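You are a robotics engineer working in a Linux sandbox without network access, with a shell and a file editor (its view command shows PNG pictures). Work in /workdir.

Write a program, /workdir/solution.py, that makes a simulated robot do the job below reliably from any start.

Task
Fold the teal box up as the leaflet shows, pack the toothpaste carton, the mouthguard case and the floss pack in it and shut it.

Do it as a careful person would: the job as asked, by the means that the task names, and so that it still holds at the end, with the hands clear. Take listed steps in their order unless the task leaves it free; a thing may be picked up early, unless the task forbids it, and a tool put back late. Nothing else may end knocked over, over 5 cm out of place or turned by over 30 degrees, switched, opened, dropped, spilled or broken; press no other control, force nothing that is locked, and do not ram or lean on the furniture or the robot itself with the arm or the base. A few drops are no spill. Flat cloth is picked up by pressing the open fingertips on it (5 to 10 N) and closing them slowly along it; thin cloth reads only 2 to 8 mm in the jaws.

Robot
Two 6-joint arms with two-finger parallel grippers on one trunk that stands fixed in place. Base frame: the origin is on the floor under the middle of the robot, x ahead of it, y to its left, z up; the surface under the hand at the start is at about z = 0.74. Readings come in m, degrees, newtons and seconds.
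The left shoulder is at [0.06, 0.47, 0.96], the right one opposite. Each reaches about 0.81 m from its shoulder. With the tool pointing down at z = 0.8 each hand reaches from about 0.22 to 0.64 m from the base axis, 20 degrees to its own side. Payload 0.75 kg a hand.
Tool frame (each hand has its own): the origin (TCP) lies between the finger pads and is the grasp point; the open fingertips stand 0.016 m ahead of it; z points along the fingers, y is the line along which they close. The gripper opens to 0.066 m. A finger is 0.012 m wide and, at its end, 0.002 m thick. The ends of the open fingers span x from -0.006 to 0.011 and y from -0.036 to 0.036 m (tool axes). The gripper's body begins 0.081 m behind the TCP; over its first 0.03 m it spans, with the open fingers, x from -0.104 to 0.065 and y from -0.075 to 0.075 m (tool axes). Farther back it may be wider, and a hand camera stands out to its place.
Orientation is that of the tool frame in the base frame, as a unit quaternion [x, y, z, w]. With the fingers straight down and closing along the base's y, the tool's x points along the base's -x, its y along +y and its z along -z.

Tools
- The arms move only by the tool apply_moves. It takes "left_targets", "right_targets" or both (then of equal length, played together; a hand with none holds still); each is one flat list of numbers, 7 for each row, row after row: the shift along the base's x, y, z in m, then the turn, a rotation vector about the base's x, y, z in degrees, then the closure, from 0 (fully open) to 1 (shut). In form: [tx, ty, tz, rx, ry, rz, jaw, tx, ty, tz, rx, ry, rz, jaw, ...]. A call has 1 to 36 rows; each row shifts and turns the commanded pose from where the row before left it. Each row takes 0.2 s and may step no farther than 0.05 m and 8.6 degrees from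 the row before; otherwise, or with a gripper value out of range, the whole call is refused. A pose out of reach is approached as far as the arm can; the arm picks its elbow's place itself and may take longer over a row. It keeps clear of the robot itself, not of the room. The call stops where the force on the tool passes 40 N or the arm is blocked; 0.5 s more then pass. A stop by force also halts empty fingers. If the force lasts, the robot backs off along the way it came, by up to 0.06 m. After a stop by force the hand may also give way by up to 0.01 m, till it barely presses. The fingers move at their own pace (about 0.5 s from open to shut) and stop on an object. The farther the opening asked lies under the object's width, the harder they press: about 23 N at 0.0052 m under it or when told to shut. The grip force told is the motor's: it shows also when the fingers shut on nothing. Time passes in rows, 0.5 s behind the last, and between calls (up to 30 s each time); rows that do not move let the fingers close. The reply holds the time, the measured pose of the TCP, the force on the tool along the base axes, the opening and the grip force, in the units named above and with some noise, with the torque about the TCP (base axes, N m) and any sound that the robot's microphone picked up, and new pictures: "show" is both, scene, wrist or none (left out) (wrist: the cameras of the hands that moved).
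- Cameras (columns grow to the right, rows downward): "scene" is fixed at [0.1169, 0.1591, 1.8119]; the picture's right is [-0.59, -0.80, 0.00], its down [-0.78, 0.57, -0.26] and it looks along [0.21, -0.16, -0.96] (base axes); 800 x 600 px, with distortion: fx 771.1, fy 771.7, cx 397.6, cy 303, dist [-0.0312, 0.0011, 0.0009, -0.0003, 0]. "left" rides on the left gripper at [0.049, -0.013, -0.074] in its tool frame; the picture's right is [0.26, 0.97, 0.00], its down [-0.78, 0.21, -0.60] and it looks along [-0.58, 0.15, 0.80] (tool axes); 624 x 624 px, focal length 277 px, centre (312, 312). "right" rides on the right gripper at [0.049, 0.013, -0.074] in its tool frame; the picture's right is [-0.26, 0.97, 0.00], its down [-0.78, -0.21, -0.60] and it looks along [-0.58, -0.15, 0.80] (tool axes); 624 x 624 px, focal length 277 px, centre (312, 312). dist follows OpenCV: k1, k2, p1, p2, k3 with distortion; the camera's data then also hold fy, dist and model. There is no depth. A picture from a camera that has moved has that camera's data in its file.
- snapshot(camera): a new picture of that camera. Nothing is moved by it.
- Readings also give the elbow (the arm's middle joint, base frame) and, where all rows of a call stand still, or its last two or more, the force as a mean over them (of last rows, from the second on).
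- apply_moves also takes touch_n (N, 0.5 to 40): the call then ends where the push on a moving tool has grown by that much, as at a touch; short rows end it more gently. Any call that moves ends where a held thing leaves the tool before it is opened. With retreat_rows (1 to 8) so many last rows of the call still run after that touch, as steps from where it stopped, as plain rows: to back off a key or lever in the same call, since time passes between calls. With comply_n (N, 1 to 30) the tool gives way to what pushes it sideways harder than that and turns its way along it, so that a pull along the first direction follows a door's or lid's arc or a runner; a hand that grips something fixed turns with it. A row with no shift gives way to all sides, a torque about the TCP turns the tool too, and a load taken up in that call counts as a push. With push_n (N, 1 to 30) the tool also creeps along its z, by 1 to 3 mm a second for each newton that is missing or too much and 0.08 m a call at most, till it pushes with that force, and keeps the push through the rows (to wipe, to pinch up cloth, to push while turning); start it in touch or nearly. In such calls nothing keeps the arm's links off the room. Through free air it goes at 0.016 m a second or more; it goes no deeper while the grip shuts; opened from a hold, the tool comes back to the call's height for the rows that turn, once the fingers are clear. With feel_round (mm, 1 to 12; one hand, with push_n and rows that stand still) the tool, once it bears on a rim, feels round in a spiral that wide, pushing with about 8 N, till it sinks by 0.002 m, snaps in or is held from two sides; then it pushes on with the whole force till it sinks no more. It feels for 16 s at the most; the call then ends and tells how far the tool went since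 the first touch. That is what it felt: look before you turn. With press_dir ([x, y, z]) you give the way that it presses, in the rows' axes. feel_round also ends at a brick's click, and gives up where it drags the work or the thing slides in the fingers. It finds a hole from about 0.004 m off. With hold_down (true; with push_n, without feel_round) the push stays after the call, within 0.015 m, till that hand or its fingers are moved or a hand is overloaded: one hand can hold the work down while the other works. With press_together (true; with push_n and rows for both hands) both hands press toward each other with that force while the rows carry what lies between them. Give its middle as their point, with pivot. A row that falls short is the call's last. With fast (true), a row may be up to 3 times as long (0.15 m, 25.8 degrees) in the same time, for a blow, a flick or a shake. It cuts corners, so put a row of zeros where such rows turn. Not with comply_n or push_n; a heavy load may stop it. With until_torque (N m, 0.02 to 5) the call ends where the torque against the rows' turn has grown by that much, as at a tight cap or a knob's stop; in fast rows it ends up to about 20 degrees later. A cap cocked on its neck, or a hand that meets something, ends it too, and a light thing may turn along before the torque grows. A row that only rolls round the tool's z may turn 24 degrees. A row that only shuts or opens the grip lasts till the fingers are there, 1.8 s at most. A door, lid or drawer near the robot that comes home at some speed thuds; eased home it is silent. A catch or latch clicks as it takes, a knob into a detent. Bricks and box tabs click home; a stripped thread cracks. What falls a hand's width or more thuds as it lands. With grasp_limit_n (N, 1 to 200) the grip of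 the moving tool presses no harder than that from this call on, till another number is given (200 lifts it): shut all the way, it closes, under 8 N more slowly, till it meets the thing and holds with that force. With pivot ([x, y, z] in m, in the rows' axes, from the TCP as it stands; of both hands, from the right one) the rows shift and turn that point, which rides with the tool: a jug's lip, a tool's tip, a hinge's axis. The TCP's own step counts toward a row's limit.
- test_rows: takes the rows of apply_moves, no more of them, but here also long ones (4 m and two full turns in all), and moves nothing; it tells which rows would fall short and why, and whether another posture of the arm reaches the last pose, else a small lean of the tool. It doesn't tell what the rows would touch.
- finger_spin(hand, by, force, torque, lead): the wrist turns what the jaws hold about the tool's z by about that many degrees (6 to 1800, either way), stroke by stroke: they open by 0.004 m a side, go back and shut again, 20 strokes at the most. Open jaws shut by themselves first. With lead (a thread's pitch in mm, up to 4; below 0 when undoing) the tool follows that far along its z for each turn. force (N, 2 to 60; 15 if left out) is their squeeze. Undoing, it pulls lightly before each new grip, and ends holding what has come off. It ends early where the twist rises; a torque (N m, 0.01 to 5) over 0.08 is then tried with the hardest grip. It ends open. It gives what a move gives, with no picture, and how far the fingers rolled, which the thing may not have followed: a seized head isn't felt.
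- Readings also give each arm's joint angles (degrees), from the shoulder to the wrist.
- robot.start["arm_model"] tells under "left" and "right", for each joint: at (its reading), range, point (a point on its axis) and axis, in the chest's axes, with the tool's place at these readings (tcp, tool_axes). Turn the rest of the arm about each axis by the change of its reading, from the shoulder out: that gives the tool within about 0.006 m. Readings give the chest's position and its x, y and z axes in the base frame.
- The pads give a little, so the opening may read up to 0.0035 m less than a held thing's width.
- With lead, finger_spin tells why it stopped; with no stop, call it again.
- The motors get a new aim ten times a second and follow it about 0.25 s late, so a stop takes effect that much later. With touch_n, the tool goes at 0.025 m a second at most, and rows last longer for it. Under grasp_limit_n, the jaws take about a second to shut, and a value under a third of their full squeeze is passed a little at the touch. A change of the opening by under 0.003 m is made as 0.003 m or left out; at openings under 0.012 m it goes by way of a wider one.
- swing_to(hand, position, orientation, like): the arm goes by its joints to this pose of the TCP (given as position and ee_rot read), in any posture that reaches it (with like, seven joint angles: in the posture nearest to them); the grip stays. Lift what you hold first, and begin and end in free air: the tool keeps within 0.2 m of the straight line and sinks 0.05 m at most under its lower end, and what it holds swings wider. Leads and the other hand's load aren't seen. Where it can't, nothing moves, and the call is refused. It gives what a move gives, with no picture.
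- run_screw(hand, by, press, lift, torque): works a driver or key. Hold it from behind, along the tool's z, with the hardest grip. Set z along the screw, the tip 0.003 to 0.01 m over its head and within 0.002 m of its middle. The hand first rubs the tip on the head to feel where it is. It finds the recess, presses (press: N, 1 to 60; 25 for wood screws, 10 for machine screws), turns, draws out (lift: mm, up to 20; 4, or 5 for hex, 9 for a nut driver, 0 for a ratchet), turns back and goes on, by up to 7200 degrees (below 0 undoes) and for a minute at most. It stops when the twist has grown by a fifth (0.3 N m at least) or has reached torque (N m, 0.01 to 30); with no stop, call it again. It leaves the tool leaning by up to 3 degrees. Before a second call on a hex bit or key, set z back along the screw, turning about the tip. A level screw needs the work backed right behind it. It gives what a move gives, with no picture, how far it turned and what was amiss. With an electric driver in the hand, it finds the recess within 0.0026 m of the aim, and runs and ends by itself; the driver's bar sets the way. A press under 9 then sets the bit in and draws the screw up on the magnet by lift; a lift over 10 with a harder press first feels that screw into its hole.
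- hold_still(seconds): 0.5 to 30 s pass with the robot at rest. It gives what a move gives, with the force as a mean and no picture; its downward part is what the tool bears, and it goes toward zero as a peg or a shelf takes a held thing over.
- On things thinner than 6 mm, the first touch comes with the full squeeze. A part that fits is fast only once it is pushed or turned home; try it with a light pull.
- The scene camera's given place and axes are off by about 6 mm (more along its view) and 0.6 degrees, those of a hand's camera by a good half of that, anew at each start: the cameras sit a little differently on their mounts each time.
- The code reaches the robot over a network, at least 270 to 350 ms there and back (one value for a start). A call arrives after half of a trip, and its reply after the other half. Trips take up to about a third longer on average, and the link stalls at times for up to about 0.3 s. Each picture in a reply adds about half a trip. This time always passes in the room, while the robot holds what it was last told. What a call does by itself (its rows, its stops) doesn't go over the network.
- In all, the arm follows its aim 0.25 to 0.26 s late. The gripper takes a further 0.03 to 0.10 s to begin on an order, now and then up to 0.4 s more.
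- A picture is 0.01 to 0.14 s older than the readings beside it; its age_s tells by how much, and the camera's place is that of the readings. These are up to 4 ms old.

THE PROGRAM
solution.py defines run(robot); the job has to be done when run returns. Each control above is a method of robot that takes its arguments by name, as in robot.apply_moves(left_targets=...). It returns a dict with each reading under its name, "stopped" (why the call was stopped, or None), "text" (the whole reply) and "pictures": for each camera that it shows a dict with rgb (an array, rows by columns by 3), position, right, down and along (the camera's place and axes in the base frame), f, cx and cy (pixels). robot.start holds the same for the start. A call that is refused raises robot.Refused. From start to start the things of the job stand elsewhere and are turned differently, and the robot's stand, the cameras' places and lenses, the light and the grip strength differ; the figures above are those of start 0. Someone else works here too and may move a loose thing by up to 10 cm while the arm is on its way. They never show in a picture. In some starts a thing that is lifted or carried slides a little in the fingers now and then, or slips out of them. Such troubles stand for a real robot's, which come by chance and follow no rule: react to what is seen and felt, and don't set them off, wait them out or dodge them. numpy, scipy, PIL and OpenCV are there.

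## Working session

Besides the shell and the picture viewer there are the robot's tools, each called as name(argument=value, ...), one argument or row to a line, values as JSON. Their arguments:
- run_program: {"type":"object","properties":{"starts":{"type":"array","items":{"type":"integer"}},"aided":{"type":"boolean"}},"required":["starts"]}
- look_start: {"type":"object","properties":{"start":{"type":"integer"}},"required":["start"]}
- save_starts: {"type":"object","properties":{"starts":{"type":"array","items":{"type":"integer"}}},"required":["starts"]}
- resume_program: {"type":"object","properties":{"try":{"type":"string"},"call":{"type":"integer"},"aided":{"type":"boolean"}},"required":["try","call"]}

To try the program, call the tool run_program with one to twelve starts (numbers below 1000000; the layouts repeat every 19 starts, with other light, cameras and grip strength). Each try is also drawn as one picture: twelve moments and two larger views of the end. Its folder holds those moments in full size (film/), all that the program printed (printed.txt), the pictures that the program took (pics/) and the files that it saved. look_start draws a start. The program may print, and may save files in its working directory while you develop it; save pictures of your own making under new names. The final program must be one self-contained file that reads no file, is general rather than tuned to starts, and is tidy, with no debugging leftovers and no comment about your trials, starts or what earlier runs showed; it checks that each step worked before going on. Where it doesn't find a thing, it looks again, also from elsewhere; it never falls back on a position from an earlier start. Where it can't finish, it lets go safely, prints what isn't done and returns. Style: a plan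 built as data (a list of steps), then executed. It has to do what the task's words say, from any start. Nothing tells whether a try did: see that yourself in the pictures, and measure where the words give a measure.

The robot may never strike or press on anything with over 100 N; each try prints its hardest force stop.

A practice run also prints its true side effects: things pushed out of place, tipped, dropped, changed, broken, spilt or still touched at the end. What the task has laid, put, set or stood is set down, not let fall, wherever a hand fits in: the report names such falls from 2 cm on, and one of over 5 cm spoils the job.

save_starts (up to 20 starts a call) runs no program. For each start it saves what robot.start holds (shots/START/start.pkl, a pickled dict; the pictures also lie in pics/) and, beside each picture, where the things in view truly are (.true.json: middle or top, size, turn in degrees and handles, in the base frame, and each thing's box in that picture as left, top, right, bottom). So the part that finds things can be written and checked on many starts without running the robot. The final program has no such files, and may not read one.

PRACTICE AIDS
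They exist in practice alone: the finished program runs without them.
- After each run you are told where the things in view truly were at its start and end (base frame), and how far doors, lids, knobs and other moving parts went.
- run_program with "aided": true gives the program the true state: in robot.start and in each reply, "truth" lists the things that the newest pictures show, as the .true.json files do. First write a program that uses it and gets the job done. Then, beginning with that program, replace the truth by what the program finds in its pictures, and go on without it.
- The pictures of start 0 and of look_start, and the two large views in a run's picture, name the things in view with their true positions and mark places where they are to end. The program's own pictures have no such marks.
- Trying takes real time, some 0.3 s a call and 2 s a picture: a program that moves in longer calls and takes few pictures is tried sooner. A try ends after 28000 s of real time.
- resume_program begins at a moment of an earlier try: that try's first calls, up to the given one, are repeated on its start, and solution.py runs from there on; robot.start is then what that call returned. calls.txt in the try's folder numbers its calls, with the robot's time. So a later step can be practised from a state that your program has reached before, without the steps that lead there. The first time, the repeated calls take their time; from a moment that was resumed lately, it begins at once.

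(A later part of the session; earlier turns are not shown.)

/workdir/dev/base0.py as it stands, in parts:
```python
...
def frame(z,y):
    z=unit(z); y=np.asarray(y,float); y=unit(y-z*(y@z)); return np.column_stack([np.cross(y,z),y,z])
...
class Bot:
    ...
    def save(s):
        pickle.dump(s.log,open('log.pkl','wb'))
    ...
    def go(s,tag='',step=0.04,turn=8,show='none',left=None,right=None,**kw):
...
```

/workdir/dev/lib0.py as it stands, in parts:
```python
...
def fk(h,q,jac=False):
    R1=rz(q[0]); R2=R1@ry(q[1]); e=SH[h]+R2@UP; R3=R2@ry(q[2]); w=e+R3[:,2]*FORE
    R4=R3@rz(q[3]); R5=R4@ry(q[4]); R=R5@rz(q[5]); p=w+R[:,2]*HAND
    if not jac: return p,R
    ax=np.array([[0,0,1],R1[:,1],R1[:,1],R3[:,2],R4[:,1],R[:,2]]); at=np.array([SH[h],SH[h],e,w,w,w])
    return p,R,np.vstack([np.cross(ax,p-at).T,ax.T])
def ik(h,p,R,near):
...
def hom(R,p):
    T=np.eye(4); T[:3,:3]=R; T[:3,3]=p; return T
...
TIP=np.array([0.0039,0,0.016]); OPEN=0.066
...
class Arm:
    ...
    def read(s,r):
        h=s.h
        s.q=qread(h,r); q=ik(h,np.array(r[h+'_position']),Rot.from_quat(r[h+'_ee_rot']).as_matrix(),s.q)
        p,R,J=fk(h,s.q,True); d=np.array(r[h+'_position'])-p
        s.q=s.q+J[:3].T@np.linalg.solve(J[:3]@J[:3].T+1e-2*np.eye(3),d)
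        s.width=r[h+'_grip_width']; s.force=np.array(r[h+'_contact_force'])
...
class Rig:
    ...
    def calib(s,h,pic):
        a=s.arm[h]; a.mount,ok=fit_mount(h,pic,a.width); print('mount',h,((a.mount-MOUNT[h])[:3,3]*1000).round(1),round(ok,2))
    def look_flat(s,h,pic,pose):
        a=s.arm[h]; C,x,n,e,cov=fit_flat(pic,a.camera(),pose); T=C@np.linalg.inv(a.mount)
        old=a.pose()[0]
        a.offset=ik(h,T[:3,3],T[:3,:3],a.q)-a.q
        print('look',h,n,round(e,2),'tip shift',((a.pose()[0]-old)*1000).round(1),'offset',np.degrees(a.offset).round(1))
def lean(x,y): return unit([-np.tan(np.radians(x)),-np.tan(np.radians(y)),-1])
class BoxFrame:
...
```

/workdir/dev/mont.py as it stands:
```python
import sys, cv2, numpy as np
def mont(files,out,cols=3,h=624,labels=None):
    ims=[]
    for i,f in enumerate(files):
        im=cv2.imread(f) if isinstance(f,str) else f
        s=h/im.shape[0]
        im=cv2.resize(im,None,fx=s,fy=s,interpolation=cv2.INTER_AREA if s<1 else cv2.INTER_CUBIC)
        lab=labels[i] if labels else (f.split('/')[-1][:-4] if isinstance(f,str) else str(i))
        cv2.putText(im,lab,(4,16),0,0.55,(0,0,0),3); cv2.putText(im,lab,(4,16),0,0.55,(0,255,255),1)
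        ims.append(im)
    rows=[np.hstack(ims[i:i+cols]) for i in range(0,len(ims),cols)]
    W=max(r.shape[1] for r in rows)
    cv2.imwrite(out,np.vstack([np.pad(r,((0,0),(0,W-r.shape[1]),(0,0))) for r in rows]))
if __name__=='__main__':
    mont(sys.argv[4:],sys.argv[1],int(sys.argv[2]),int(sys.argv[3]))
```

```bash
cd /workdir; cat dev/fit0.py dev/arm.py dev/p5.py
```

```text
from scipy.ndimage import map_coordinates
def _edges():
    out=[]
    for n in NAMES:
        P=np.array(PANELS[n][3],float)
        if np.cross(np.r_[P[1]-P[0],0],np.r_[P[2]-P[1],0])[2]<0: P=P[::-1]
        for a,b in zip(P,np.roll(P,-1,0)):
            L=np.linalg.norm(b-a); k=int(max(1,L//3.5)); t=(b-a)/L
            for s in (np.arange(k)+0.5)/k: out.append((NAMES.index(n),*(a+(b-a)*s),t[1],-t[0]))
    E=np.array(out)
    keep=np.ones(len(E),bool)
    for n in NAMES:
        P=np.array(PANELS[n][3],np.float32)
        for i,e in enumerate(E):
            if any(cv2.pointPolygonTest(P,(e[1]+d*e[3],e[2]+d*e[4]),False)>=0 for d in(0.5,2,4)): keep[i]=False
    keep&=~((E[:,2]<-186)&(np.abs(np.abs(E[:,1])-47)<18))
    return E[keep]
EDG=_edges()
def features(pic):
    if '_f' not in pic:
        im=cv2.GaussianBlur(pic['rgb'].astype(np.float32),(0,0),0.7); R,G,B=im[...,0],im[...,1],im[...,2]
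        lin=(G+B)/2-R
        teal=((np.minimum(G,B)-R)/(G+R+20)>0.13)&(B<1.25*G)&(G<1.5*B)
        dark=cv2.morphologyEx(((im.max(2)<62)&~teal).astype(np.uint8),cv2.MORPH_OPEN,np.ones((7,7),np.uint8))
        pic['_f']=lin,teal.astype(np.float32),cv2.dilate(dark,np.ones((5,5),np.uint8)).astype(np.float32)
    return pic['_f']
def match(pic,C,X,N,rng):
    lin,teal,dark=features(pic)
    u,z=project(pic,C,X); t=project(pic,C,X+np.cross([0,0,1],N)*1e-3)[0]-u
    n=np.column_stack([t[:,1],-t[:,0]]); n/=np.linalg.norm(n,axis=1)[:,None]+1e-9
    n*=np.sign(np.sum(n*(project(pic,C,X+N*1e-3)[0]-u),1))[:,None]
    s=np.arange(-rng-3,rng+3.01,0.5); U=u[:,None]+n[:,None]*s[None,:,None]
    get=lambda im,c=0: map_coordinates(im,[U[...,1],U[...,0]],order=1,cval=c)
    f,tl,dk=get(lin),get(teal),get(dark,1)
    g=f[:,4:-8]-f[:,8:-4]
    g=np.where((tl[:,:-12]>0.9)&(tl[:,12:]<0.1)&(dk[:,6:-6]<0.1),g,0)
    s=s[6:-6]; k=np.argmax(g*np.exp(-0.5*(s/rng)**2),1); i=np.arange(len(k)); kk=np.clip(k,1,len(s)-2)
    a,b,c=g[i,kk-1],g[i,kk],g[i,kk+1]
    d=s[k]+0.5*np.clip((a-c)/(2*(a-2*b+c)-1e-6),-0.5,0.5)
    ok=(g[i,k]>8)&(z>0.02)
    return ok,u+n*d[:,None],n
def move_cam(C,x): return hom(Rot.from_rotvec(x[3:]).as_matrix()@C[:3,:3],C[:3,3]+x[:3])
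def fit_flat(pic,C0,pose):
    T=frames(pose,{})['floor']; X=app(T,flat(EDG[:,1:3],HALF)); N=flat(EDG[:,3:5]*1000)@T[:3,:3].T
    lin,teal,dark=features(pic)
    Xi,Xo=X-N*0.008,X+N*0.008
    sm=cv2.GaussianBlur((2*teal-1)*(1-dark),(0,0),2)
    best=None
    for a in np.radians(np.arange(-8,8.1,2)):
      for b in np.radians(np.arange(-8,8.1,2)):
        for c in np.radians(np.arange(-6,6.1,3)):
            x=np.r_[0,0,0,C0[:3,:3]@[a,b,c]]; C=move_cam(C0,x)
            ui,uo=project(pic,C,Xi[::3])[0],project(pic,C,Xo[::3])[0]
            sc=map_coordinates(sm,ui.T[::-1],order=0).sum()-map_coordinates(sm,uo.T[::-1],order=0).sum()
            if best is None or sc>best[0]: best=sc,x
    x=best[1]
    sig=np.r_[[0.015]*3,[0.1]*3]
    for rng in(16,12,8,5,3,3):
        ok,u,n=match(pic,move_cam(C0,x),X,N,rng)
        res=lambda x: np.sum((project(pic,move_cam(C0,x),X[ok])[0]-u[ok])*n[ok],1)
        for it in range(3):
            r=res(x); J=np.column_stack([(res(x+1e-5*e)-r)/1e-5 for e in np.eye(6)])
            w=1/(1+(r/(rng/5))**2)
            H=J.T@(J*w[:,None])+np.diag(sig**-2)
            x=x-np.linalg.solve(H,J.T@(w*r)+x/sig**2)
    return move_cam(C0,x),x,int(ok.sum()),np.median(np.abs(r)) if ok.any() else 9,np.linalg.inv(H)
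PLAY=np.radians([0.15,1.05,0.37,0.12,0.2,0.1])
SAG=np.radians([0,0.18,0.03,0.3,0.15,0])
TIP=np.array([0.0039,0,0.016]); OPEN=0.066
MOUNT={'left':hom(rv([-31.16,-23.97,72.43]),[0.0488,-0.0127,-0.0743]),'right':hom(rv([-25.67,-33.36,100.80]),[0.0488,0.0127,-0.0743])}
def gtau(h,q):
    p,R,J=fk(h,q,True); e=SH[h]+rz(q[0])@ry(q[1])@UP; w=p-R[:,2]*HAND
    ax=J[3:].T; at=[SH[h],SH[h],e,w,w,w]
    ms=[(0.8,SH[h]+0.7*(e-SH[h]),1),(0.75,(e+w)/2,2),(0.85,w+0.09*R[:,2]-0.015*R[:,0],5)]
    return np.array([sum(9.81*m*(ax[j][1]*(c-at[j])[0]-ax[j][0]*(c-at[j])[1]) for m,c,k in ms if j<=k) for j in range(6)])
def finger_outline(w):
    X=[];Tn=[]
    for s in(1,-1):
        for t in np.arange(2,30,1.5):
            X.append([8.72+0.207*t,s*(w/2+2.5+0.414*t),16-t]); Tn.append(np.array([0.207,s*0.414,-1])*s)
            X.append([-0.96-0.35*t,s*(w/2+0.094*t),16-t]); Tn.append(-np.array([-0.35,s*0.094,-1])*s)
        for t in np.linspace(0.15,0.85,10):
            X.append([-0.96+9.68*t,s*w/2,16]); Tn.append(np.array([1,0,0])*s)
    return np.array(X)/1000,np.array(Tn)
def fit_mount(h,pic,w):
    X,Tn=finger_outline(w*1000); grey=cv2.GaussianBlur(pic['rgb'].max(2).astype('f4'),(0,0),0.7)
    x=np.zeros(6); sig=np.r_[[0.003]*3,[0.005]*3]
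    for rng in(24,16,10,5,3):
        C=move_cam(MOUNT[h],x)
        u=project(pic,C,X)[0]; t=project(pic,C,X+Tn*1e-4)[0]-u; n=np.column_stack([t[:,1],-t[:,0]]); n/=np.linalg.norm(n,axis=1)[:,None]
        s=np.arange(-rng-3,rng+3.01,0.5); U=u[:,None]+n[:,None]*s[None,:,None]
        f=map_coordinates(grey,[U[...,1],U[...,0]],order=1)
        g=np.where(f[:,:-12]<70,f[:,8:-4]-f[:,4:-8],0); s=s[6:-6]
        k=np.argmax(g,1); i=np.arange(len(k)); kk=np.clip(k,1,len(s)-2); a,b,c=g[i,kk-1],g[i,kk],g[i,kk+1]
        d=s[k]+0.5*np.clip((a-c)/(2*(a-2*b+c)-1e-6),-0.5,0.5)
        ok=g[i,k]>15; u=(u+n*d[:,None])[ok]; n=n[ok]
        res=lambda x: np.sum((project(pic,move_cam(MOUNT[h],x),X[ok])[0]-u)*n,1)
        for it in range(4):
            r=res(x); J=np.column_stack([(res(x+1e-5*e)-r)/1e-5 for e in np.eye(6)]); wt=1/(1+(r/(rng/5))**2)
            x=x-np.linalg.solve(J.T@(J*wt[:,None])+np.diag(sig**-2),J.T@(wt*r)+x/sig**2)
    return move_cam(MOUNT[h],x),np.mean(np.abs(r)<0.5)*ok.mean()
class Arm:
    def __init__(s,h,r):
        s.h=h; s.offset=np.zeros(6); s.slack=np.zeros(6); s.mount=MOUNT[h]
        s.read(r); s.anchor(); s.jaw=float(np.clip(1-s.width/OPEN,0,1))
    def read(s,r):
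        h=s.h
        s.q=qread(h,r); q=ik(h,np.array(r[h+'_position']),Rot.from_quat(r[h+'_ee_rot']).as_matrix(),s.q)
        p,R,J=fk(h,s.q,True); d=np.array(r[h+'_position'])-p
        s.q=s.q+J[:3].T@np.linalg.solve(J[:3]@J[:3].T+1e-2*np.eye(3),d)
        s.width=r[h+'_grip_width']; s.force=np.array(r[h+'_contact_force'])
    def lead(s,q): return fk(s.h,q+s.slack-SAG*gtau(s.h,q))
    def anchor(s): s.goal=s.q.copy(); s.aim=s.lead(s.q)
    def pose(s,q=None):
        p,R=fk(s.h,(s.q if q is None else q)+s.offset); return p+R@TIP,R
    def camera(s):
        p,R=fk(s.h,s.q+s.offset); return hom(R,p)@s.mount
    def rows(s,path,step,turn):
        p,R=s.pose(s.goal); out=[]
        for w in path:
            q,Q=np.asarray(w[0],float),w[1]; s.jaw=s.jaw if len(w)<3 or w[2] is None else w[2]
            st=w[3] if len(w)>3 else step
            v=Rot.from_matrix(Q@R.T).as_rotvec(degrees=True)
            n=int(max(1,np.ceil(np.linalg.norm(q-p)/st),np.ceil(np.linalg.norm(v)/turn)))
            for f in np.arange(1,n+1)/n:
                Rk=rv(v*f)@R; j=ik(s.h,p+(q-p)*f-Rk@TIP,Rk,s.goal+s.offset)-s.offset
                s.slack=np.clip(s.slack+10*(j-s.goal),-PLAY,PLAY); s.goal=j
                a=s.lead(j); d=a[0]-s.aim[0]; t=Rot.from_matrix(a[1]@s.aim[1].T).as_rotvec(degrees=True); s.aim=a
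                m=int(max(1,np.ceil(np.linalg.norm(d)/0.0495),np.ceil(np.linalg.norm(t)/8.5)))
                out+=[[*(d/m),*(t/m),s.jaw]]*m
            p,R=q,Q
        return out
class Rig:
    def __init__(s,robot):
        s.r=robot; s.last=robot.start; s.log=[]; s.arm={h:Arm(h,robot.start) for h in('left','right')}
        s.L,s.R=s.arm['left'],s.arm['right']; s.ang={}; s.tpose=None; s.rec('start',robot.start)
    def rec(s,tag,r):
        if 'left_position' in r:
            s.last=r
            for a in s.arm.values(): a.read(r)
        if r.get('truth'):
            p,a=truth_state(r); s.ang.update(a); s.tpose=p if p is not None else s.tpose
        s.log.append((tag,r,{h:copy.deepcopy(a.__dict__) for h,a in s.arm.items()}))
    def save(s): pickle.dump(s.log,open('log.pkl','wb'))
    def go(s,tag='',step=0.03,turn=6,show='none',left=None,right=None,free=True,**kw):
        rows={h:s.arm[h].rows(pa,step,turn) for h,pa in(('left',left),('right',right)) if pa}
        n=max(len(v) for v in rows.values())
        for h in rows: rows[h]+=[[0]*6+[s.arm[h].jaw]]*(n-len(rows[h]))
        for i in range(0,n,36):
            a={h+'_targets':[float(x) for r in v[i:i+36] for x in r] for h,v in rows.items()}
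            if show!='none' and i+36>=n: a['show']=show
            r=s.r.apply_moves(**a,**kw); s.rec(tag,r)
            if r['stopped']: print('STOP',tag,r['stopped']); free=True; break
        for h in rows:
            a=s.arm[h]; p,R=a.pose(); g,G=a.pose(a.goal)
            print(f"{tag:10s} {h[0]} t={r['time_s']:.0f} tip={(p*1000).round(1)} err={((p-g)*1000).round(1)} rot={np.degrees(Rot.from_matrix(R@G.T).magnitude()):.1f} F={a.force} w={a.width} q={np.degrees(a.q).round().astype(int)}"+(' '+r['text'].split('sound')[1].split('\n')[0] if 'sound' in r['text'] else ''))
            if free: a.anchor()
        if r.get('truth'): s.state()
        return r
    def state(s):
        t=[t for t in s.log[-1][1].get('truth',[]) if t['name']=='teal box']
        print('      ',(t[0]['centre'],t[0]['yaw'],t[0]['tilt']) if t else '',{k:round(v) for k,v in s.ang.items() if abs(v)>0.6})
    def snap(s,cam,tag=''):
        r=s.r.snapshot(camera=cam); s.rec(tag,r); return r['pictures'][cam]
    def calib(s,h,pic):
        a=s.arm[h]; a.mount,ok=fit_mount(h,pic,a.width); print('mount',h,((a.mount-MOUNT[h])[:3,3]*1000).round(1),round(ok,2))
    def look_flat(s,h,pic,pose):
        a=s.arm[h]; C,x,n,e,cov=fit_flat(pic,a.camera(),pose); T=C@np.linalg.inv(a.mount)
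        old=a.pose()[0]
        a.offset=ik(h,T[:3,3],T[:3,:3],a.q)-a.q
        print('look',h,n,round(e,2),'tip shift',((a.pose()[0]-old)*1000).round(1),'offset',np.degrees(a.offset).round(1))
def lean(x,y): return unit([-np.tan(np.radians(x)),-np.tan(np.radians(y)),-1])
class BoxFrame:
    def __init__(s,pose): s.T=hom(rz(pose[2]),[pose[0],pose[1],TABLE])
    def __call__(s,p,R,*more): return (app(s.T,np.array(p,float)/1000),s.T[:3,:3]@R,*more)
def run(robot):
    b=Rig(robot)
    try:
        pose=b.tpose; B=BoxFrame(pose)
        for h in('left','right'): b.calib(h,robot.start['pictures'][h])
        RL=frame(lean(0,30),[0,1,0]); RR=frame(lean(10,-28),[1,0,0])
        r=b.go('over',left=[B([0,60,110],RL,0)],right=[B([150,-20,110],RR,0)],show='wrist')
        for h in('left','right'): b.look_flat(h,r['pictures'][h],pose)
        r=b.go('near',left=[B([0,60,40],RL,1)],right=[B([150,-20,40],RR,1)],show='wrist')
        for h in('left','right'): b.look_flat(h,r['pictures'][h],pose)
        b.go('near',left=[B([0,60,12],RL,1)],right=[B([150,-20,12],RR,1)],step=0.01)
        b.go('hold',left=[B([0,60,-3],RL,1)],right=[B([150,-20,1],RR,1)],step=0.004,free=False,show='wrist')
        def arc(a,r=53,y=-20): return B([86.5+r*np.cos(np.radians(a)),y,1.5+r*np.sin(np.radians(a))],RR)
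        b.go('edge',right=[B([138,-20,1],RR)],step=0.003,free=False,show='both')
        for a in(5,10,20,35):
            b.go(f'a{a}',right=[arc(a,50-min(a,20)/2)],step=0.003,free=False,show='both')
    finally:
        b.save()
```

View /workdir/start0/pics/000_scene.png

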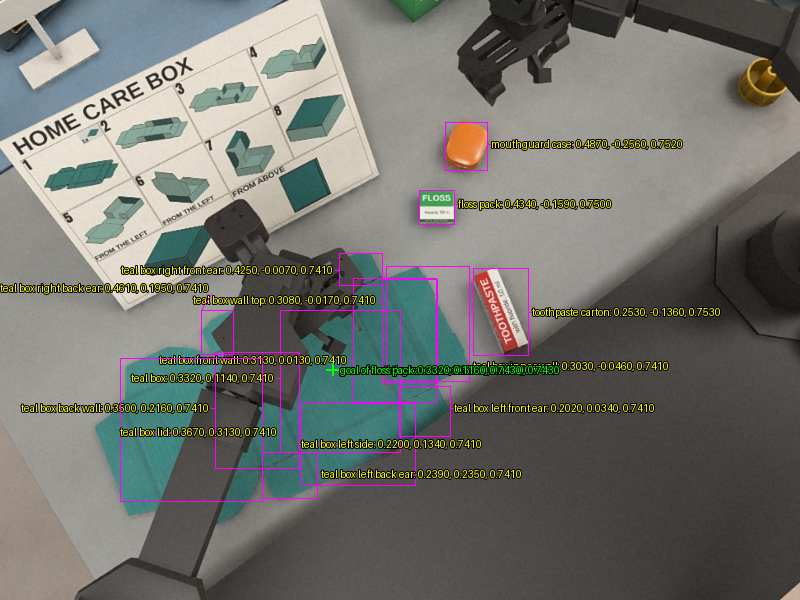

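```bash
cd /workdir; cat runs/006_start17/printed.txt | cut -c1-220; cat runs/006_start17/calls.txt | cut -c1-400; ls v | head -50
```

```text
mount left [-2.   1.   3.8] 0.99
mount right [ 1.2  2.5 -1.7] 1.0
over       l t=4 tip=[293.  109.4 847.3] err=[ 0.3 -0.2 -2.7] rot=0.5 F=[ 7.3 -8.8 -4. ] w=0.066 q=[-48  12 121 -39  27 -23]
over       r t=4 tip=[448.2  43.1 850.7] err=[ 0.3 -2.   1.3] rot=0.5 F=[-11.   -9.4   1.9] w=0.066 q=[ 44  69  16  27  86 125]
       ([0.3, 0.05, 0.741], 7.0, 0) {}
look left 130 0.08 tip shift [3.5 0.6 2.8] offset [ 0.2 -0.5  0.4 -0.4 -0.9 -0.6]
look right 165 0.19 tip shift [ 2.  -4.5  0.7] offset [-0.7 -1.4  2.9  1.1 -0.8  0.5]
near       l t=6 tip=[294.2 111.9 802. ] err=[ 1.6  2.3 22. ] rot=0.8 F=[ 2.2 -0.6  5.6] w=0.0 q=[-49  19 123 -52  21  -8]
near       r t=6 tip=[450.7  43.4 813.8] err=[-0.6 -5.  33.8] rot=1.1 F=[-13.5 -12.5   2.8] w=0.0 q=[ 44  71  19  28  81 122]
       ([0.3, 0.05, 0.741], 7.0, 0) {}
look left 60 0.13 tip shift [ 1.5  1.8 -0.5] offset [ 0.7 -0.4  0.4 -0.9 -0.6  0.5]
look right 70 0.11 tip shift [-2.6  1.7  2.1] offset [-0.3  3.6 -7.7  0.1  4.8  4. ]
near       l t=8 tip=[291.8 108.3 752.9] err=[-0.9 -1.3  0.9] rot=0.4 F=[-4.4  7.5  6. ] w=0.0 q=[-49  27 123 -76  17  17]
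near       r t=8 tip=[450.7  48.7 778.4] err=[-0.4  0.5 26.4] rot=0.5 F=[7.9 5.5 2.2] w=0.0 q=[ 44  71  27  28  72 117]
       ([0.3, 0.05, 0.741], 7.0, 0) {}
hold       l t=10 tip=[294.7 105.5 744.2] err=[ 2.  -4.1  7.2] rot=1.0 F=[-8.3  8.3 17.5] w=0.0 q=[-49  29 123 -84  17  24]
hold       r t=10 tip=[448.4  48.6 761.7] err=[-2.4  0.7 20.7] rot=0.6 F=[10.3  9.3  0.8] w=0.0 q=[ 44  71  31  29  70 115]
       ([0.302, 0.047, 0.741], 7.0, 0) {}
edge       r t=12 tip=[435.   44.4 757.6] err=[-4.4 -2.6 16.6] rot=0.7 F=[22.2 22.  -7.3] w=0.0 q=[ 45  65  43  30  64 113]
       ([0.303, 0.046, 0.741], 7.0, 0) {}
a5         r t=14 tip=[430.7  44.  762.3] err=[-4.6 -2.4 16.7] rot=0.8 F=[22.9 20.7 -7. ] w=0.0 q=[ 45  63  46  30  63 112]
       ([0.303, 0.046, 0.741], 7.0, 0) {}
a10        r t=15 tip=[428.2  43.  765.9] err=[-4.1 -3.1 16.6] rot=0.6 F=[21.2 19.3 -7.5] w=0.0 q=[ 45  62  48  30  62 112]
       ([0.303, 0.046, 0.741], 7.0, 0) {}
a20        r t=17 tip=[420.7  42.4 771.6] err=[-4.9 -2.8 16.4] rot=0.7 F=[19.6 19.5 -6.9] w=0.0 q=[ 46  59  52  31  61 111]
       ([0.303, 0.046, 0.741], 7.0, 0) {}
a35        r t=19 tip=[416.2  42.2 782.2] err=[-4.6 -2.5 17.7] rot=0.5 F=[18.8 18.3 -7.7] w=0.0 q=[ 46  57  54  30  61 112]
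       ([0.303, 0.046, 0.741], 7.0, 0) {}
1 3.9 s apply_moves
2 6.2 s apply_moves
3 8.4 s apply_moves
4 10.3 s apply_moves
5 12.2 s apply_moves
6 13.9 s apply_moves
7 15.4 s apply_moves
8 17.2 s apply_moves
9 19.1 s apply_moves
a.png
b.png
c.png
```

```bash
cd /workdir; python3 - <<'E'
import pickle
L=pickle.load(open('runs/006_start17/log.pkl','rb'))
for tag,r,a in L[1:5]:
    print('=====',tag); print(r['text'][:1800])
E
```

```text
===== over
time_s: 3.9
left_position: [0.296, 0.1178, 0.8612]
left_ee_rot: [-0.06, 0.965, -0.257, 0.011]
left_contact_force: [7.3, -8.8, -4.0]
left_moment: [0.11, 0.24, -0.16]
left_grip_width: 0.066
left_finger_force: 0.1
left_joint angles: [48.4, 12.1, 0.0, 121.3, 39.3, 27.1, 23.2]
left_elbow: [0.1409, 0.3789, 1.241]
right_position: [0.4519, 0.0327, 0.8629]
right_ee_rot: [0.629, 0.736, 0.102, -0.227]
right_contact_force: [-11.0, -9.4, 1.9]
right_moment: [0.12, -0.27, -0.15]
right_grip_width: 0.066
right_finger_force: 0.2
right_joint angles: [43.8, 68.9, 0.0, 16.3, 27.3, 85.5, 124.9]
right_elbow: [0.2771, -0.261, 1.012]
left joints allow a turn about the tool's z of: [200.0, -150.0]
right joints allow a turn about the tool's z of: [0.0, 0.0]
chest position: [0.0, 0.0001, 0.9601]
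chest axes: [[1.0, 0.0, 0.0], [0.0, 1.0, 0.0], [0.0, 0.0, 1.0]]
===== near
time_s: 6.2
left_position: [0.2933, 0.1188, 0.8134]
left_ee_rot: [-0.052, 0.966, -0.253, 0.013]
left_contact_force: [2.2, -0.6, 5.6]
left_moment: [0.08, 0.26, -0.21]
left_grip_width: 0.0
left_finger_force: 16.9
left_joint angles: [48.7, 19.0, 0.0, 123.2, 52.2, 21.0, 8.2]
left_elbow: [0.1621, 0.354, 1.224]
right_position: [0.4524, 0.0377, 0.8254]
right_ee_rot: [0.621, 0.743, 0.107, -0.226]
right_contact_force: [-13.5, -12.5, 2.8]
right_moment: [-0.12, -0.06, 0.01]
right_grip_width: 0.0
right_finger_force: 17.1
right_joint angles: [44.1, 71.2, 0.0, 18.9, 27.6, 80.7, 121.6]
right_elbow: [0.2779, -0.259, 0.9999]
right hand out of reach, approached as far as the arm can: row 2 (row 2: joint 2 at its end (1 is at the shoulder); short by 0.01 m and 1.0 degrees)
left joints allow a turn about the tool's z of: [180.0, -170.0]
right joints allow a turn about the tool's z of: [50.0, -290.0]
chest position: [0.0, 0.0001, 0.9601]
chest axes: [[1.0, 0.0, 0.0], [0.0, 1.0, 0.0], [0.0, 0.0, 1.0]]
===== near
time_s: 8.4
left_position: [0.289, 0.1128, 0.7651]
left_ee_rot: [-0.046, 0.965, -0.259, 0.011]
left_contact_force: [-4.4, 7.5, 6.0]
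left_moment: [-0.11, 0.24, -0.18]
left_grip_width: 0.0
left_finger_force: 16.9
left_joint angles: [49.5, 27.4, 0.0, 123.0, 75.9, 17.4, -16.6]
left_elbow: [0.1838, 0.325, 1.199]
right_position: [0.4533, 0.0381, 0.7874]
right_ee_rot: [0.617, 0.746, 0.118, -0.221]
right_contact_force: [7.9, 5.5, 2.2]
right_moment: [-0.3, 0.17, 0.15]
right_grip_width: 0.0
right_finger_force: 17.0
right_joint angles: [44.2, 70.6, 0.0, 27.4, 28.2, 72.5, 117.0]
right_elbow: [0.277, -0.259, 1.0039]
right hand out of reach, approached as far as the arm can: row 5 (row 5: joint 2 at its end (1 is at the shoulder); short by 0.01 m and 0.0 degrees)
left joints allow a turn about the tool's z of: [160.0, -190.0]
right joints allow a turn about the tool's z of: [50.0, -290.0]
chest position: [0.0, 0.0001, 0.9601]
chest axes: [[1.0, 0.0, 0.0], [0.0, 1.0, 0.0], [0.0, 0.0, 1.0]]
===== hold
time_s: 10.3
left_position: [0.2917, 0.1099, 0.7563]
left_ee_rot: [-0.047, 0.963, -0.266, 0.014]
left_contact_force: [-8.3, 8.3, 17.5]
left_moment: [0.11, -0.04, -0.02]
left_grip_width: 0.0
left_finger_force: 17.4
left_joint angles: [49.4, 29.3, 0.0, 122.6, 83.6, 17.2, -24.4]
left_elbow: [0.19, 0.319, 1.1921]
right_position: [0.4505, 0.0367, 0.7705]
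right_ee_rot: [0.614, 0.748, 0.119, -0.224]
right_contact_force: [10.3, 9.3, 0.8]
right_moment: [-0.27, 0.14, 0.15]
right_grip_width: 0.0
right_finger_force: 17.4
right_joint angles: [44.2, 70.7, 0.0, 30.5, 29.1, 69.7, 114.8]
right_elbow: [0.277, -0.2588, 1.003]
right hand out of reach, approached as far as the arm can: row 5 (row 5: joint 2 at its end (1 is at the shoulder); short by 0.005 m and 0.0 degrees)
left joints allow a turn about the tool's z of: [150.0, -150.0]
right joints allow a turn about the tool's z of: [60.0, -290.0]
chest position: [-0.0002, 0.0001, 0.9601]
chest axes: [[1.0, 0.0, 0.0002], [0.0, 1.0, 0.0], [-0.0002, 0.0, 1.0]]
```

```bash
cd /workdir; python3 - <<'E'
import pickle
s=pickle.load(open('shots/17/start.pkl','rb'))
print(s.keys())
for h in('left','right'):
    print(h)
    m=s['arm_model'][h]
    for k,v in m.items():
        if isinstance(v,list) and isinstance(v[0],dict):
            for j in v: print('  ',j)
        else: print('  ',k,v)
print(s['text'])
E
cat shots/17/pics/000_scene.true.json | head -c 5000
```

```text
dict_keys(['stopped', 'text', 'time_s', 'left_position', 'left_ee_rot', 'left_contact_force', 'left_moment', 'left_grip_width', 'left_finger_force', 'left_joint angles', 'left_elbow', 'right_position', 'right_ee_rot', 'right_contact_force', 'right_moment', 'right_grip_width', 'right_finger_force', 'right_joint angles', 'right_elbow', 'chest position', 'chest axes', 'pictures', 'arm_model'])
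left
   at [55.22, 32.51, 0.0, 55.82, 0.0, 92.55, 55.11]
   range [[-175.0, 175.0], [-104.0, 70.0], [0.0, 0.0], [2.0, 178.0], [-175.0, 175.0], [-105.0, 126.0], [-175.0, 175.0]]
   point [[0.06, 0.47, -0.048], [0.06, 0.47, 0.0], [0.06, 0.47, 0.0], [0.1806, 0.2963, 0.221], [0.2946, 0.1321, 0.2268], [0.3517, 0.05, 0.2298], [0.3508, 0.0513, 0.125]]
   axis [[0.0, 0.0, -1.0], [0.8214, 0.5704, 0.0], [0.0, 0.0, 0.0], [0.8214, 0.5704, 0.0], [-0.5702, 0.821, -0.0292], [0.8214, 0.5704, 0.0], [0.0087, -0.0125, 0.9999]]
   slides [False, False, False, False, False, False, False]
   tcp [0.35, 0.0525, 0.03]
   tool_axes [[-1.0, 0.0011, 0.0079], [0.0012, 0.9999, 0.0125], [-0.0079, 0.0125, -0.9999]]
right
   at [10.44, 8.06, 0.0, 95.94, -0.14, 76.54, 10.3]
   range [[-175.0, 175.0], [-104.0, 70.0], [0.0, 0.0], [2.0, 178.0], [-175.0, 175.0], [-105.0, 126.0], [-175.0, 175.0]]
   point [[0.06, -0.47, -0.048], [0.06, -0.47, 0.0], [0.06, -0.47, 0.0], [0.1593, -0.4517, 0.2887], [0.3502, -0.4165, 0.2403], [0.4456, -0.3989, 0.2161], [0.4447, -0.3994, 0.1114]]
   axis [[0.0, 0.0, 1.0], [-0.1812, 0.9834, 0.0], [0.0, 0.0, 0.0], [-0.1812, 0.9834, 0.0], [0.9542, 0.1758, -0.2419], [-0.1818, 0.9833, -0.0024], [-0.0087, -0.0041, -1.0]]
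   slides [False, False, False, False, False, False, False]
   tcp [0.444, -0.3998, 0.0164]
   tool_axes [[-1.0, -0.0022, 0.0079], [-0.0023, 1.0, -0.0041], [-0.0079, -0.0041, -1.0]]
time_s: 0.0
left_position: [0.35, 0.0525, 0.9899]
left_ee_rot: [0.001, 1.0, 0.006, -0.004]
left_contact_force: [0.6, 0.0, 0.4]
left_moment: [-0.02, -0.04, -0.02]
left_grip_width: 0.066
left_finger_force: 0.1
left_joint angles: [55.2, 32.5, 0.0, 55.8, 0.0, 92.5, 55.1]
left_elbow: [0.1811, 0.2959, 1.1808]
right_position: [0.4441, -0.3997, 0.9763]
right_ee_rot: [-0.001, 1.0, -0.002, -0.004]
right_contact_force: [-0.3, 0.4, -0.5]
right_moment: [-0.01, 0.01, -0.02]
right_grip_width: 0.066
right_finger_force: 0.0
right_joint angles: [10.4, 8.1, 0.0, 95.9, -0.1, 76.5, 10.3]
right_elbow: [0.1589, -0.4522, 1.249]
chest position: [0.0, 0.0001, 0.9601]
chest axes: [[1.0, 0.0, 0.0], [0.0, 1.0, 0.0], [0.0, 0.0, 1.0]]
{"time_s": 0.0, "things": [{"name": "teal box", "centre": [0.3, 0.05, 0.741], "size": [0.173, 0.153, 0.003], "yaw": 7.0, "tilt": 0, "foot_top_z": [0.74, 0.743], "box": [269, 229, 396, 367]}, {"name": "toothpaste carton", "centre": [0.227, -0.228, 0.753], "size": [0.118, 0.034, 0.027], "yaw": 95.0, "tilt": 0, "foot_top_z": [0.74, 0.767], "box": [483, 303, 571, 344]}, {"name": "teal box inside", "top": [0.3, 0.051, 0.743], "size": [0.146, 0.116], "yaw": 7.0}, {"name": "mouthguard case", "centre": [0.385, -0.273, 0.752], "size": [0.07, 0.056, 0.025], "yaw": -102.0, "tilt": 0, "foot_top_z": [0.74, 0.765], "box": [516, 197, 566, 237]}, {"name": "floss pack", "centre": [0.417, -0.183, 0.75], "size": [0.05, 0.046, 0.02], "yaw": -33.0, "tilt": 0, "foot_top_z": [0.74, 0.76], "box": [457, 179, 500, 225]}, {"name": "teal box right side", "centre": [0.412, 0.064, 0.741], "moves": "turns", "axis": [0.13,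 -0.99, 0.0], "pivot": [0.386, 0.061, 0.741], "now": -0.0, "shut_open": [90.0, 0.0], "box": [266, 202, 367, 252]}, {"name": "teal box front wall", "centre": [0.313, -0.053, 0.741], "moves": "turns", "axis": [-0.99, -0.13, 0.0], "pivot": [0.31, -0.026, 0.741], "now": -0.0, "shut_open": [90.0, 0.0], "box": [369, 220, 432, 341]}, {"name": "teal box right front ear", "centre": [0.425, -0.038, 0.741], "handles": [[0.424, -0.061, 0.741]], "moves": "turns", "axis": [-0.99, -0.13, 0.0], "pivot": [0.422, -0.009, 0.741], "now": -0.0, "shut_open": [90.0, 0.0], "box": [360, 192, 405, 228]}, {"name": "teal box back wall", "centre": [0.287, 0.152, 0.741], "moves": "turns", "axis": [0.99, 0.13, 0.0], "pivot": [0.291, 0.126, 0.741], "now": -0.0, "shut_open": [90.0, 0.0], "box": [234, 253, 293, 374]}, {"name": "teal box right back ear", "centre": [0.399, 0.166, 0.741], "handles": [[0.392, 0.188, 0.741]], "moves": "turns", "axis": [0.99, 0.13, 0.0], "pivot": [0.404, 0.137, 0.741], "now": 0.0, "shut_open": [90.0, 0.0], "box": [230, 230, 271, 259]}, {"name": "teal box wall top", "centre": [0.317, -0.082, 0.741], "moves": "turns", "axis": [-0.99, -0.13, 0.0], "pivot": [0.317, -0.079, 0.741], "now": -0.0, "shut_open": [90.0, 0.0], "box": [403, 222, 435, 330]}, {"name": "teal box left side", "centre": [0.188, 0.035, 0.741], "moves": "turns", "axis": [-0.13, 0.99, 0.0], "pivot": [0.214, 0.039, 0.741], "now": -0.0, "shut_open": [90.0, 0.0], "box": [294, 342, 400, 379]}, {"name": "teal box inner wall", "centre": [0.321, -0.112, 0.741], "handles": [[0.323, -0.13, 0.741]], "moves": "turns", "axis": [-0.99, -0.13, 0.0], "pivot": [0.317, -0.086, 0.741], "now": -0.0, "shut_open": [90.0, 0.0], "box": [408, 216, 469, 330]}, {"name": "teal box left front ear", "centre": [0.201, -0.066, 0.741], "handles":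 [[0.214, -0.087, 0.741]], "moves": "turns", "axis": [-0.99, -0.13, 0.0], "pivot": [0.197, -0.037, 0.741], "now": -0.0, "shut_open": [90.0, 0.0], "box": [394, 334, 441, 367]}, {"name": "teal box left back ear", "centre": [0.175, 0.137, 0.741], "handles": [[0.183, 0.161, 0.741]], "moves": "turns", "axis": [0.99, 0.13, 0.0], "pivot": [0.178, 0.108, 0.741], "now": 0.0, "shut_open": [90.0, 0.0], "box": [255, 367, 298, 383]}, {"name": "teal box lid", "centre": [0.275, 0.249, 0.741], "moves": "turns", "axis": [0.99, 0.13, 0.0], "pivot": [0.284, 0.178, 0.741], "now": 0.0, "shut_open": [90.0, 0.0], "box": [141, 263, 256, 394]}]}
```

```bash
cd /workdir; ls runs/*/pics | head -120; ls pics
```

```text
runs/002_start14/pics:
000_left.json
000_left.png
000_right.json
000_right.png
000_scene.json
000_scene.png
001_left.json
001_left.png
001_right.json
001_right.png
001_scene.json
001_scene.png
002_scene.json
002_scene.png
003_left.json
003_left.png
004_left.json
004_left.png
006_left.json
006_left.png
007_left.json
007_left.png
007_scene.json
007_scene.png
008_left.json
008_left.png
008_scene.json
008_scene.png
010_left.json
010_left.png
010_right.json
010_right.png
010_scene.json
010_scene.png
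011_right.json
011_right.png
011_scene.json
011_scene.png
012_left.json
012_left.png
013_right.json
013_right.png
013_scene.json
013_scene.png
014_left.json
014_left.png
015_right.json
015_right.png
015_scene.json
015_scene.png
016_left.json
016_left.png

runs/003_start1/pics:
000_left.json
000_left.png
000_right.json
000_right.png
000_scene.json
000_scene.png
001_left.json
001_left.png
001_right.json
001_right.png
007_left.json
007_left.png
012_left.json
012_left.png
017_left.json
017_left.png
022_left.json
022_left.png
026_left.json
026_left.png
031_left.json
031_left.png
036_left.json
036_left.png
041_left.json
041_left.png
046_left.json
046_left.png
050_left.json
050_left.png
055_left.json
055_left.png
060_left.json
060_left.png
065_left.json
065_left.png
066_left.json
066_left.png
068_left.json
068_left.png
071_left.json
071_left.png
073_left.json
073_left.png
076_left.json
076_left.png
078_left.json
078_left.png
080_left.json
080_left.png
083_left.json
083_left.png
085_left.json
085_left.png
088_left.json
088_left.png
090_left.json
090_left.png

runs/004_start17/pics:
000_left.json
000_left.png
000_right.json
000_right.png
000_scene.json
```

```bash
cd /workdir/dev; python3 - <<'E'
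s=open('arm.py').read()
s=s.replace("s.h=h; s.offset=np.zeros(6);","s.h=h; s.shift=np.zeros(3); s.offset=np.zeros(6);")
s=s.replace("return p+R@TIP,R\n","return p+R@TIP+s.shift,R\n")
s=s.replace("return hom(R,p)@s.mount","return hom(R,p+s.shift)@s.mount")
s=s.replace("j=ik(s.h,p+(q-p)*f-Rk@TIP,Rk,s.goal+s.offset)-s.offset\n","j=ik(s.h,p+(q-p)*f-Rk@TIP-s.shift,Rk,s.goal+s.offset)-s.offset\n                if j[1]>np.radians(69) or j[2]<np.radians(25): print('LIMIT',s.h,np.degrees(j).round())\n")
s=s.replace("""        a.offset=ik(h,T[:3,3],T[:3,:3],a.q)-a.q
""","""        p,R,J=fk(h,a.q+a.offset,True); d=np.r_[T[:3,3]-p,Rot.from_matrix(T[:3,:3]@R.T).as_rotvec()]
        P=np.diag(np.radians([0.7,1,1,1.5,1.5,1.5])**2); N=np.diag(np.r_[[0.001]*3,[0.003]*3]**2)
        a.offset=a.offset+P@J.T@np.linalg.solve(J@P@J.T+N,d); a.shift=T[:3,3]-fk(h,a.q+a.offset)[0]
""")
s=s.replace("if r['stopped']: print('STOP',tag,r['stopped']); free=True; break","if 'out of reach' in r['text']: print('REACH',r['text'].split('out of reach')[1][:160]); free=True; break\n            if r['stopped']: print('STOP',tag,r['stopped']); free=True; break")
open('arm.py','w').write(s)
E
cat base0.py kin.py model.py fit0.py arm.py > lib0.py
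cat > p6.py <<'E'
def run(robot):
    b=Rig(robot)
    try:
        pose=b.tpose; B=BoxFrame(pose)
        for h in('left','right'): b.calib(h,robot.start['pictures'][h])
        RR=frame(lean(-10,-30),[0,1,0]); RL=frame(lean(22,20),[1,0,0])
        print(RL)
        off=lambda p,R,k: np.array(p)+k*R[:,1]
        r=b.go('over',right=[B([-10,-50,90],RR,0)],left=[B(off([152,50,90],RL,-33),RL,0)],show='wrist')
        for h in('left','right'): b.look_flat(h,r['pictures'][h],pose)
        r=b.go('near',right=[B([-10,-50,40],RR,1)],left=[B(off([152,50,20],RL,-33),RL,0)],step=0.015,show='wrist')
        for h in('left','right'): b.look_flat(h,r['pictures'][h],pose)
        b.go('near',right=[B([-10,-50,10],RR,1)],left=[B(off([152,50,8],RL,-33),RL,0)],step=0.01)
        b.go('hold',right=[B([-10,-50,-1],RR,1)],left=[B(off([152,50,1],RL,-33),RL,0)],step=0.004,free=False,show='wrist')
        def arc(a,r=53,y=50): return B(off([86.5+r*np.cos(np.radians(a)),y,1.5+r*np.sin(np.radians(a))],RL,-33),RL)
        b.go('edge',left=[B(off([137,50,1],RL,-33),RL)],step=0.003,free=False,show='both')
        for a in(5,10,20,35,50):
            b.go(f'a{a}',left=[arc(a,50-min(a,20)/2)],step=0.003,free=False,show='both')
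        b.go('back',left=[arc(35,45),arc(20,60),arc(20,80)],step=0.01,free=False,show='both')
    finally:
        b.save()
E
cat lib0.py p6.py > ../solution.py
```

```text
(no output)
```

run_program(
  starts=[17],
  aided=true,
)

```text
start 17: the program ran to its end; ended at 24 s after 11 calls; force stops 0; side effects: wj kit is still touched; picture: runs/007_start17/film.png
truly, at the start (base frame, m): teal box middle [0.3, 0.05, 0.741], turned 7.0 degrees; toothpaste carton middle [0.227, -0.228, 0.753], turned 95.0 degrees; teal box inside top [0.3, 0.051, 0.743], turned 7.0 degrees; mouthguard case middle [0.385, -0.273, 0.752], turned -102.0 degrees; floss pack middle [0.417, -0.183, 0.75], turned -33.0 degrees; teal box right side middle [0.412, 0.064, 0.741], turned to -0.0 degrees (shut 90.0, open 0.0); teal box front wall middle [0.313, -0.053, 0.741], turned to -0.0 degrees (shut 90.0, open 0.0); teal box right front ear middle [0.425, -0.038, 0.741], turned to -0.0 degrees (shut 90.0, open 0.0); teal box back wall middle [0.287, 0.152, 0.741], turned to -0.0 degrees (shut 90.0, open 0.0); teal box right back ear middle [0.399, 0.166, 0.741], turned to 0.0 degrees (shut 90.0, open 0.0); teal box wall top middle [0.317, -0.082, 0.741], turned to -0.0 degrees (shut 90.0, open 0.0); teal box left side middle [0.188, 0.035, 0.741], turned to -0.0 degrees (shut 90.0, open 0.0); teal box inner wall middle [0.321, -0.112, 0.741], turned to -0.0 degrees (shut 90.0, open 0.0); teal box left front ear middle [0.201, -0.066, 0.741], turned to -0.0 degrees (shut 90.0, open 0.0); teal box left back ear middle [0.175, 0.137, 0.741], turned to 0.0 degrees (shut 90.0, open 0.0); teal box lid middle [0.275, 0.249, 0.741], turned to 0.0 degrees (shut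 90.0, open 0.0)
truly, at the end (base frame, m): teal box middle [0.298, 0.053, 0.741], turned 10.0 degrees; toothpaste carton middle [0.227, -0.228, 0.753], turned 95.0 degrees; teal box inside top [0.298, 0.055, 0.743], turned 10.0 degrees; mouthguard case middle [0.385, -0.273, 0.752], turned -102.0 degrees; floss pack middle [0.417, -0.183, 0.75], turned -33.0 degrees; teal box front wall middle [0.315, -0.049, 0.742], turned to 0.0 degrees (shut 90.0, open 0.0); teal box right side middle [0.41, 0.072, 0.742], turned to 0.0 degrees (shut 90.0, open 0.0); teal box wall top middle [0.32, -0.078, 0.742], turned to -0.0 degrees (shut 90.0, open 0.0); teal box right back ear middle [0.392, 0.173, 0.742], turned to 0.0 degrees (shut 90.0, open 0.0); teal box inner wall middle [0.325, -0.107, 0.742], turned to -0.0 degrees (shut 90.0, open 0.0); teal box left front ear middle [0.204, -0.067, 0.742], turned to 0.0 degrees (shut 90.0, open 0.0); teal box left side middle [0.186, 0.034, 0.742], turned to 0.0 degrees (shut 90.0, open 0.0); teal box right front ear middle [0.426, -0.029, 0.742], turned to 0.0 degrees (shut 90.0, open 0.0); teal box back wall middle [0.281, 0.155, 0.741], turned to -0.0 degrees (shut 90.0, open 0.0); teal box right lid wing middle [0.365, 0.272, 0.742], turned to 0.0 degrees (shut 90.0, open 0.0); teal box left back ear middle [0.169, 0.135, 0.742], turned to 0.0 degrees (shut 90.0, open 0.0)
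truly, parts that move: teal box right side turns from 90 (shut) to 0 (open) degrees: -0 at the start, -0 to -0 on the way, 0 at the end; teal box front wall turns from 90 (shut) to 0 (open) degrees: -0 at the start, -0 to -0 on the way, 0 at the end; teal box right front ear turns from 90 (shut) to 0 (open) degrees: -0 at the start, -0 to -0 on the way, 0 at the end; teal box back wall turns from 90 (shut) to 0 (open) degrees: -0 at the start, -0 to -0 on the way, -0 at the end; teal box right back ear turns from 90 (shut) to 0 (open) degrees: 0 at the start, 0 to 0 on the way, 0 at the end; teal box wall top turns from 90 (shut) to 0 (open) degrees: -0 at the start, -0 to -0 on the way, -0 at the end; teal box left side turns from 90 (shut) to 0 (open) degrees: -0 at the start, -0 to -0 on the way, 0 at the end; teal box inner wall turns from 90 (shut) to 0 (open) degrees: -0 at the start, -0 to -0 on the way, -0 at the end
rr=[ 0.8  0.2 -0.4] rot=0.3 F=[-5.9 -8.7  4.9] w=0.066 q=[ 58  27 102  26  25  27]
       ([0.3, 0.05, 0.741], 7.0, 0) {}
look left 118 0.09 tip shift [ 1.5 -1.2  5.4] offset [ 0.4 -0.9  0.9 -1.3 -1.1  0.1]
look right 171 0.1 tip shift [ 1.7 -0.   0.2] offset [-0.4  0.1 -0.1  1.5  0.1  0.2]
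near       l t=6 tip=[414.7 116.3 771.7] err=[ 1.  -2.1  0.7] rot=0.3 F=[-8.5  6.4  4.9] w=0.066 q=[-34  47  77 -31  66  69]
near       r t=6 tip=[295.6  -2.5 778.7] err=[-0.6 -1.7 -1.3] rot=0.4 F=[1.3 1.7 5.3] w=0.0 q=[ 59  33 103  37  18  15]
       ([0.3, 0.05, 0.741], 7.0, 0) {}
look left 117 0.11 tip shift [-1.1 -0.2 -1. ] offset [ 0.4 -0.9  1.1 -1.5 -1.   0.4]
look right 95 0.1 tip shift [ 1.9  2.5 -0.5] offset [-0.6  0.5 -0.8  2.3  0.4 -1.3]
near       l t=8 tip=[412.9 119.6 758.8] err=[-0.7  1.2 -0.2] rot=0.3 F=[ 2.1 -1.5  4. ] w=0.066 q=[-34  48  77 -31  64  70]
near       r t=8 tip=[296.8  -0.7 751.1] err=[0.7 0.1 1.1] rot=0.2 F=[ 1.  -2.1  5.4] w=0.0 q=[ 59  36 103  42  15  10]
       ([0.3, 0.05, 0.741], 7.0, 0) {}
hold       l t=10 tip=[414.6 118.9 755.6] err=[0.9 0.6 3.6] rot=0.2 F=[-11.3  10.4  10.8] w=0.0649 q=[-34  48  77 -31  64  70]
hold       r t=10 tip=[297.4   0.7 742.2] err=[1.2 1.5 3.2] rot=0.3 F=[-3.4 -8.1  8.6] w=0.0 q=[ 59  38 103  45  14   7]
       ([0.301, 0.051, 0.742], 7.0, 0) {}
edge       l t=12 tip=[403.8 118.1 755.1] err=[5.  1.6 3.1] rot=1.0 F=[15.6 -8.4 -3. ] w=0.066 q=[-34  46  81 -31  61  71]
       ([0.301, 0.051, 0.742], 7.0, 0) {}
a5         l t=14 tip=[397.4 117.8 755.6] err=[ 1.8  1.7 -1.1] rot=0.6 F=[15.4 -7.6 -7.7] w=0.066 q=[-35  46  82 -31  61  71]
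       ([0.298, 0.052, 0.742], 9.0, 0) {}
a10        l t=15 tip=[393.3 116.6 758.5] err=[ 0.6  0.8 -1.9] rot=0.6 F=[13.6 -8.4 -7.2] w=0.066 q=[-35  45  83 -31  61  71]
       ([0.298, 0.052, 0.742], 10.0, 0) {}
a20        l t=17 tip=[385.8 115.4 764.8] err=[-0.1  0.4 -1.3] rot=0.3 F=[13.9 -9.7 -5.6] w=0.066 q=[-36  43  84 -32  61  70]
       ([0.298, 0.053, 0.741], 10.0, 0) {}
a35        l t=19 tip=[381.5 115.9 773.4] err=[ 0.3  1.5 -2.1] rot=0.5 F=[12.3 -8.8 -7.5] w=0.066 q=[-36  42  85 -31  61  70]
       ([0.298, 0.053, 0.741], 10.0, 0) {}
a50        l t=21 tip=[373.3 114.2 781.6] err=[-0.9  0.7 -1.5] rot=0.2 F=[13.9 -9.6 -6.9] w=0.066 q=[-37  40  87 -32  61  69]
       ([0.298, 0.053, 0.741], 10.0, 0) {}
back       l t=23 tip=[422.7 120.5 780.3] err=[-0.5  1.   0.4] rot=0.5 F=[-14.2   8.2   3.5] w=0.066 q=[-33  46  75 -29  67  69]
       ([0.298, 0.053, 0.741], 10.0, 0) {}
```

```bash
cd /workdir; ls runs/007_start17/pics/*.png; python3 dev/mont.py v/a.png 3 520 runs/007_start17/pics/00[2456]_left.png runs/007_start17/pics/00[47]_right.png
```

```text
runs/007_start17/pics/000_left.png
runs/007_start17/pics/000_right.png
runs/007_start17/pics/000_scene.png
runs/007_start17/pics/001_left.png
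runs/007_start17/pics/001_right.png
runs/007_start17/pics/002_left.png
runs/007_start17/pics/002_right.png
runs/007_start17/pics/005_left.png
runs/007_start17/pics/005_right.png
runs/007_start17/pics/006_left.png
runs/007_start17/pics/006_scene.png
runs/007_start17/pics/007_left.png
runs/007_start17/pics/007_scene.png
runs/007_start17/pics/008_left.png
runs/007_start17/pics/008_scene.png
runs/007_start17/pics/009_left.png
runs/007_start17/pics/009_scene.png
runs/007_start17/pics/010_left.png
runs/007_start17/pics/010_scene.png
runs/007_start17/pics/011_left.png
runs/007_start17/pics/011_scene.png
runs/007_start17/pics/012_left.png
runs/007_start17/pics/012_scene.png[ WARN:0@0.049] global loadsave.cpp:275 findDecoder imread_('runs/007_start17/pics/00[47]_right.png'): can't open/read file: check file path/integrity
Traceback (most recent call last):
  File "/workdir/dev/mont.py", line 15, in <module>
    mont(sys.argv[4:],sys.argv[1],int(sys.argv[2]),int(sys.argv[3]))
    ~~~~^^^^^^^^^^^^^^^^^^^^^^^^^^^^^^^^^^^^^^^^^^^^^^^^^^^^^^^^^^^^
  File "/workdir/dev/mont.py", line 6, in mont
    s=h/im.shape[0]
        ^^^^^^^^
AttributeError: 'NoneType' object has no attribute 'shape'
```

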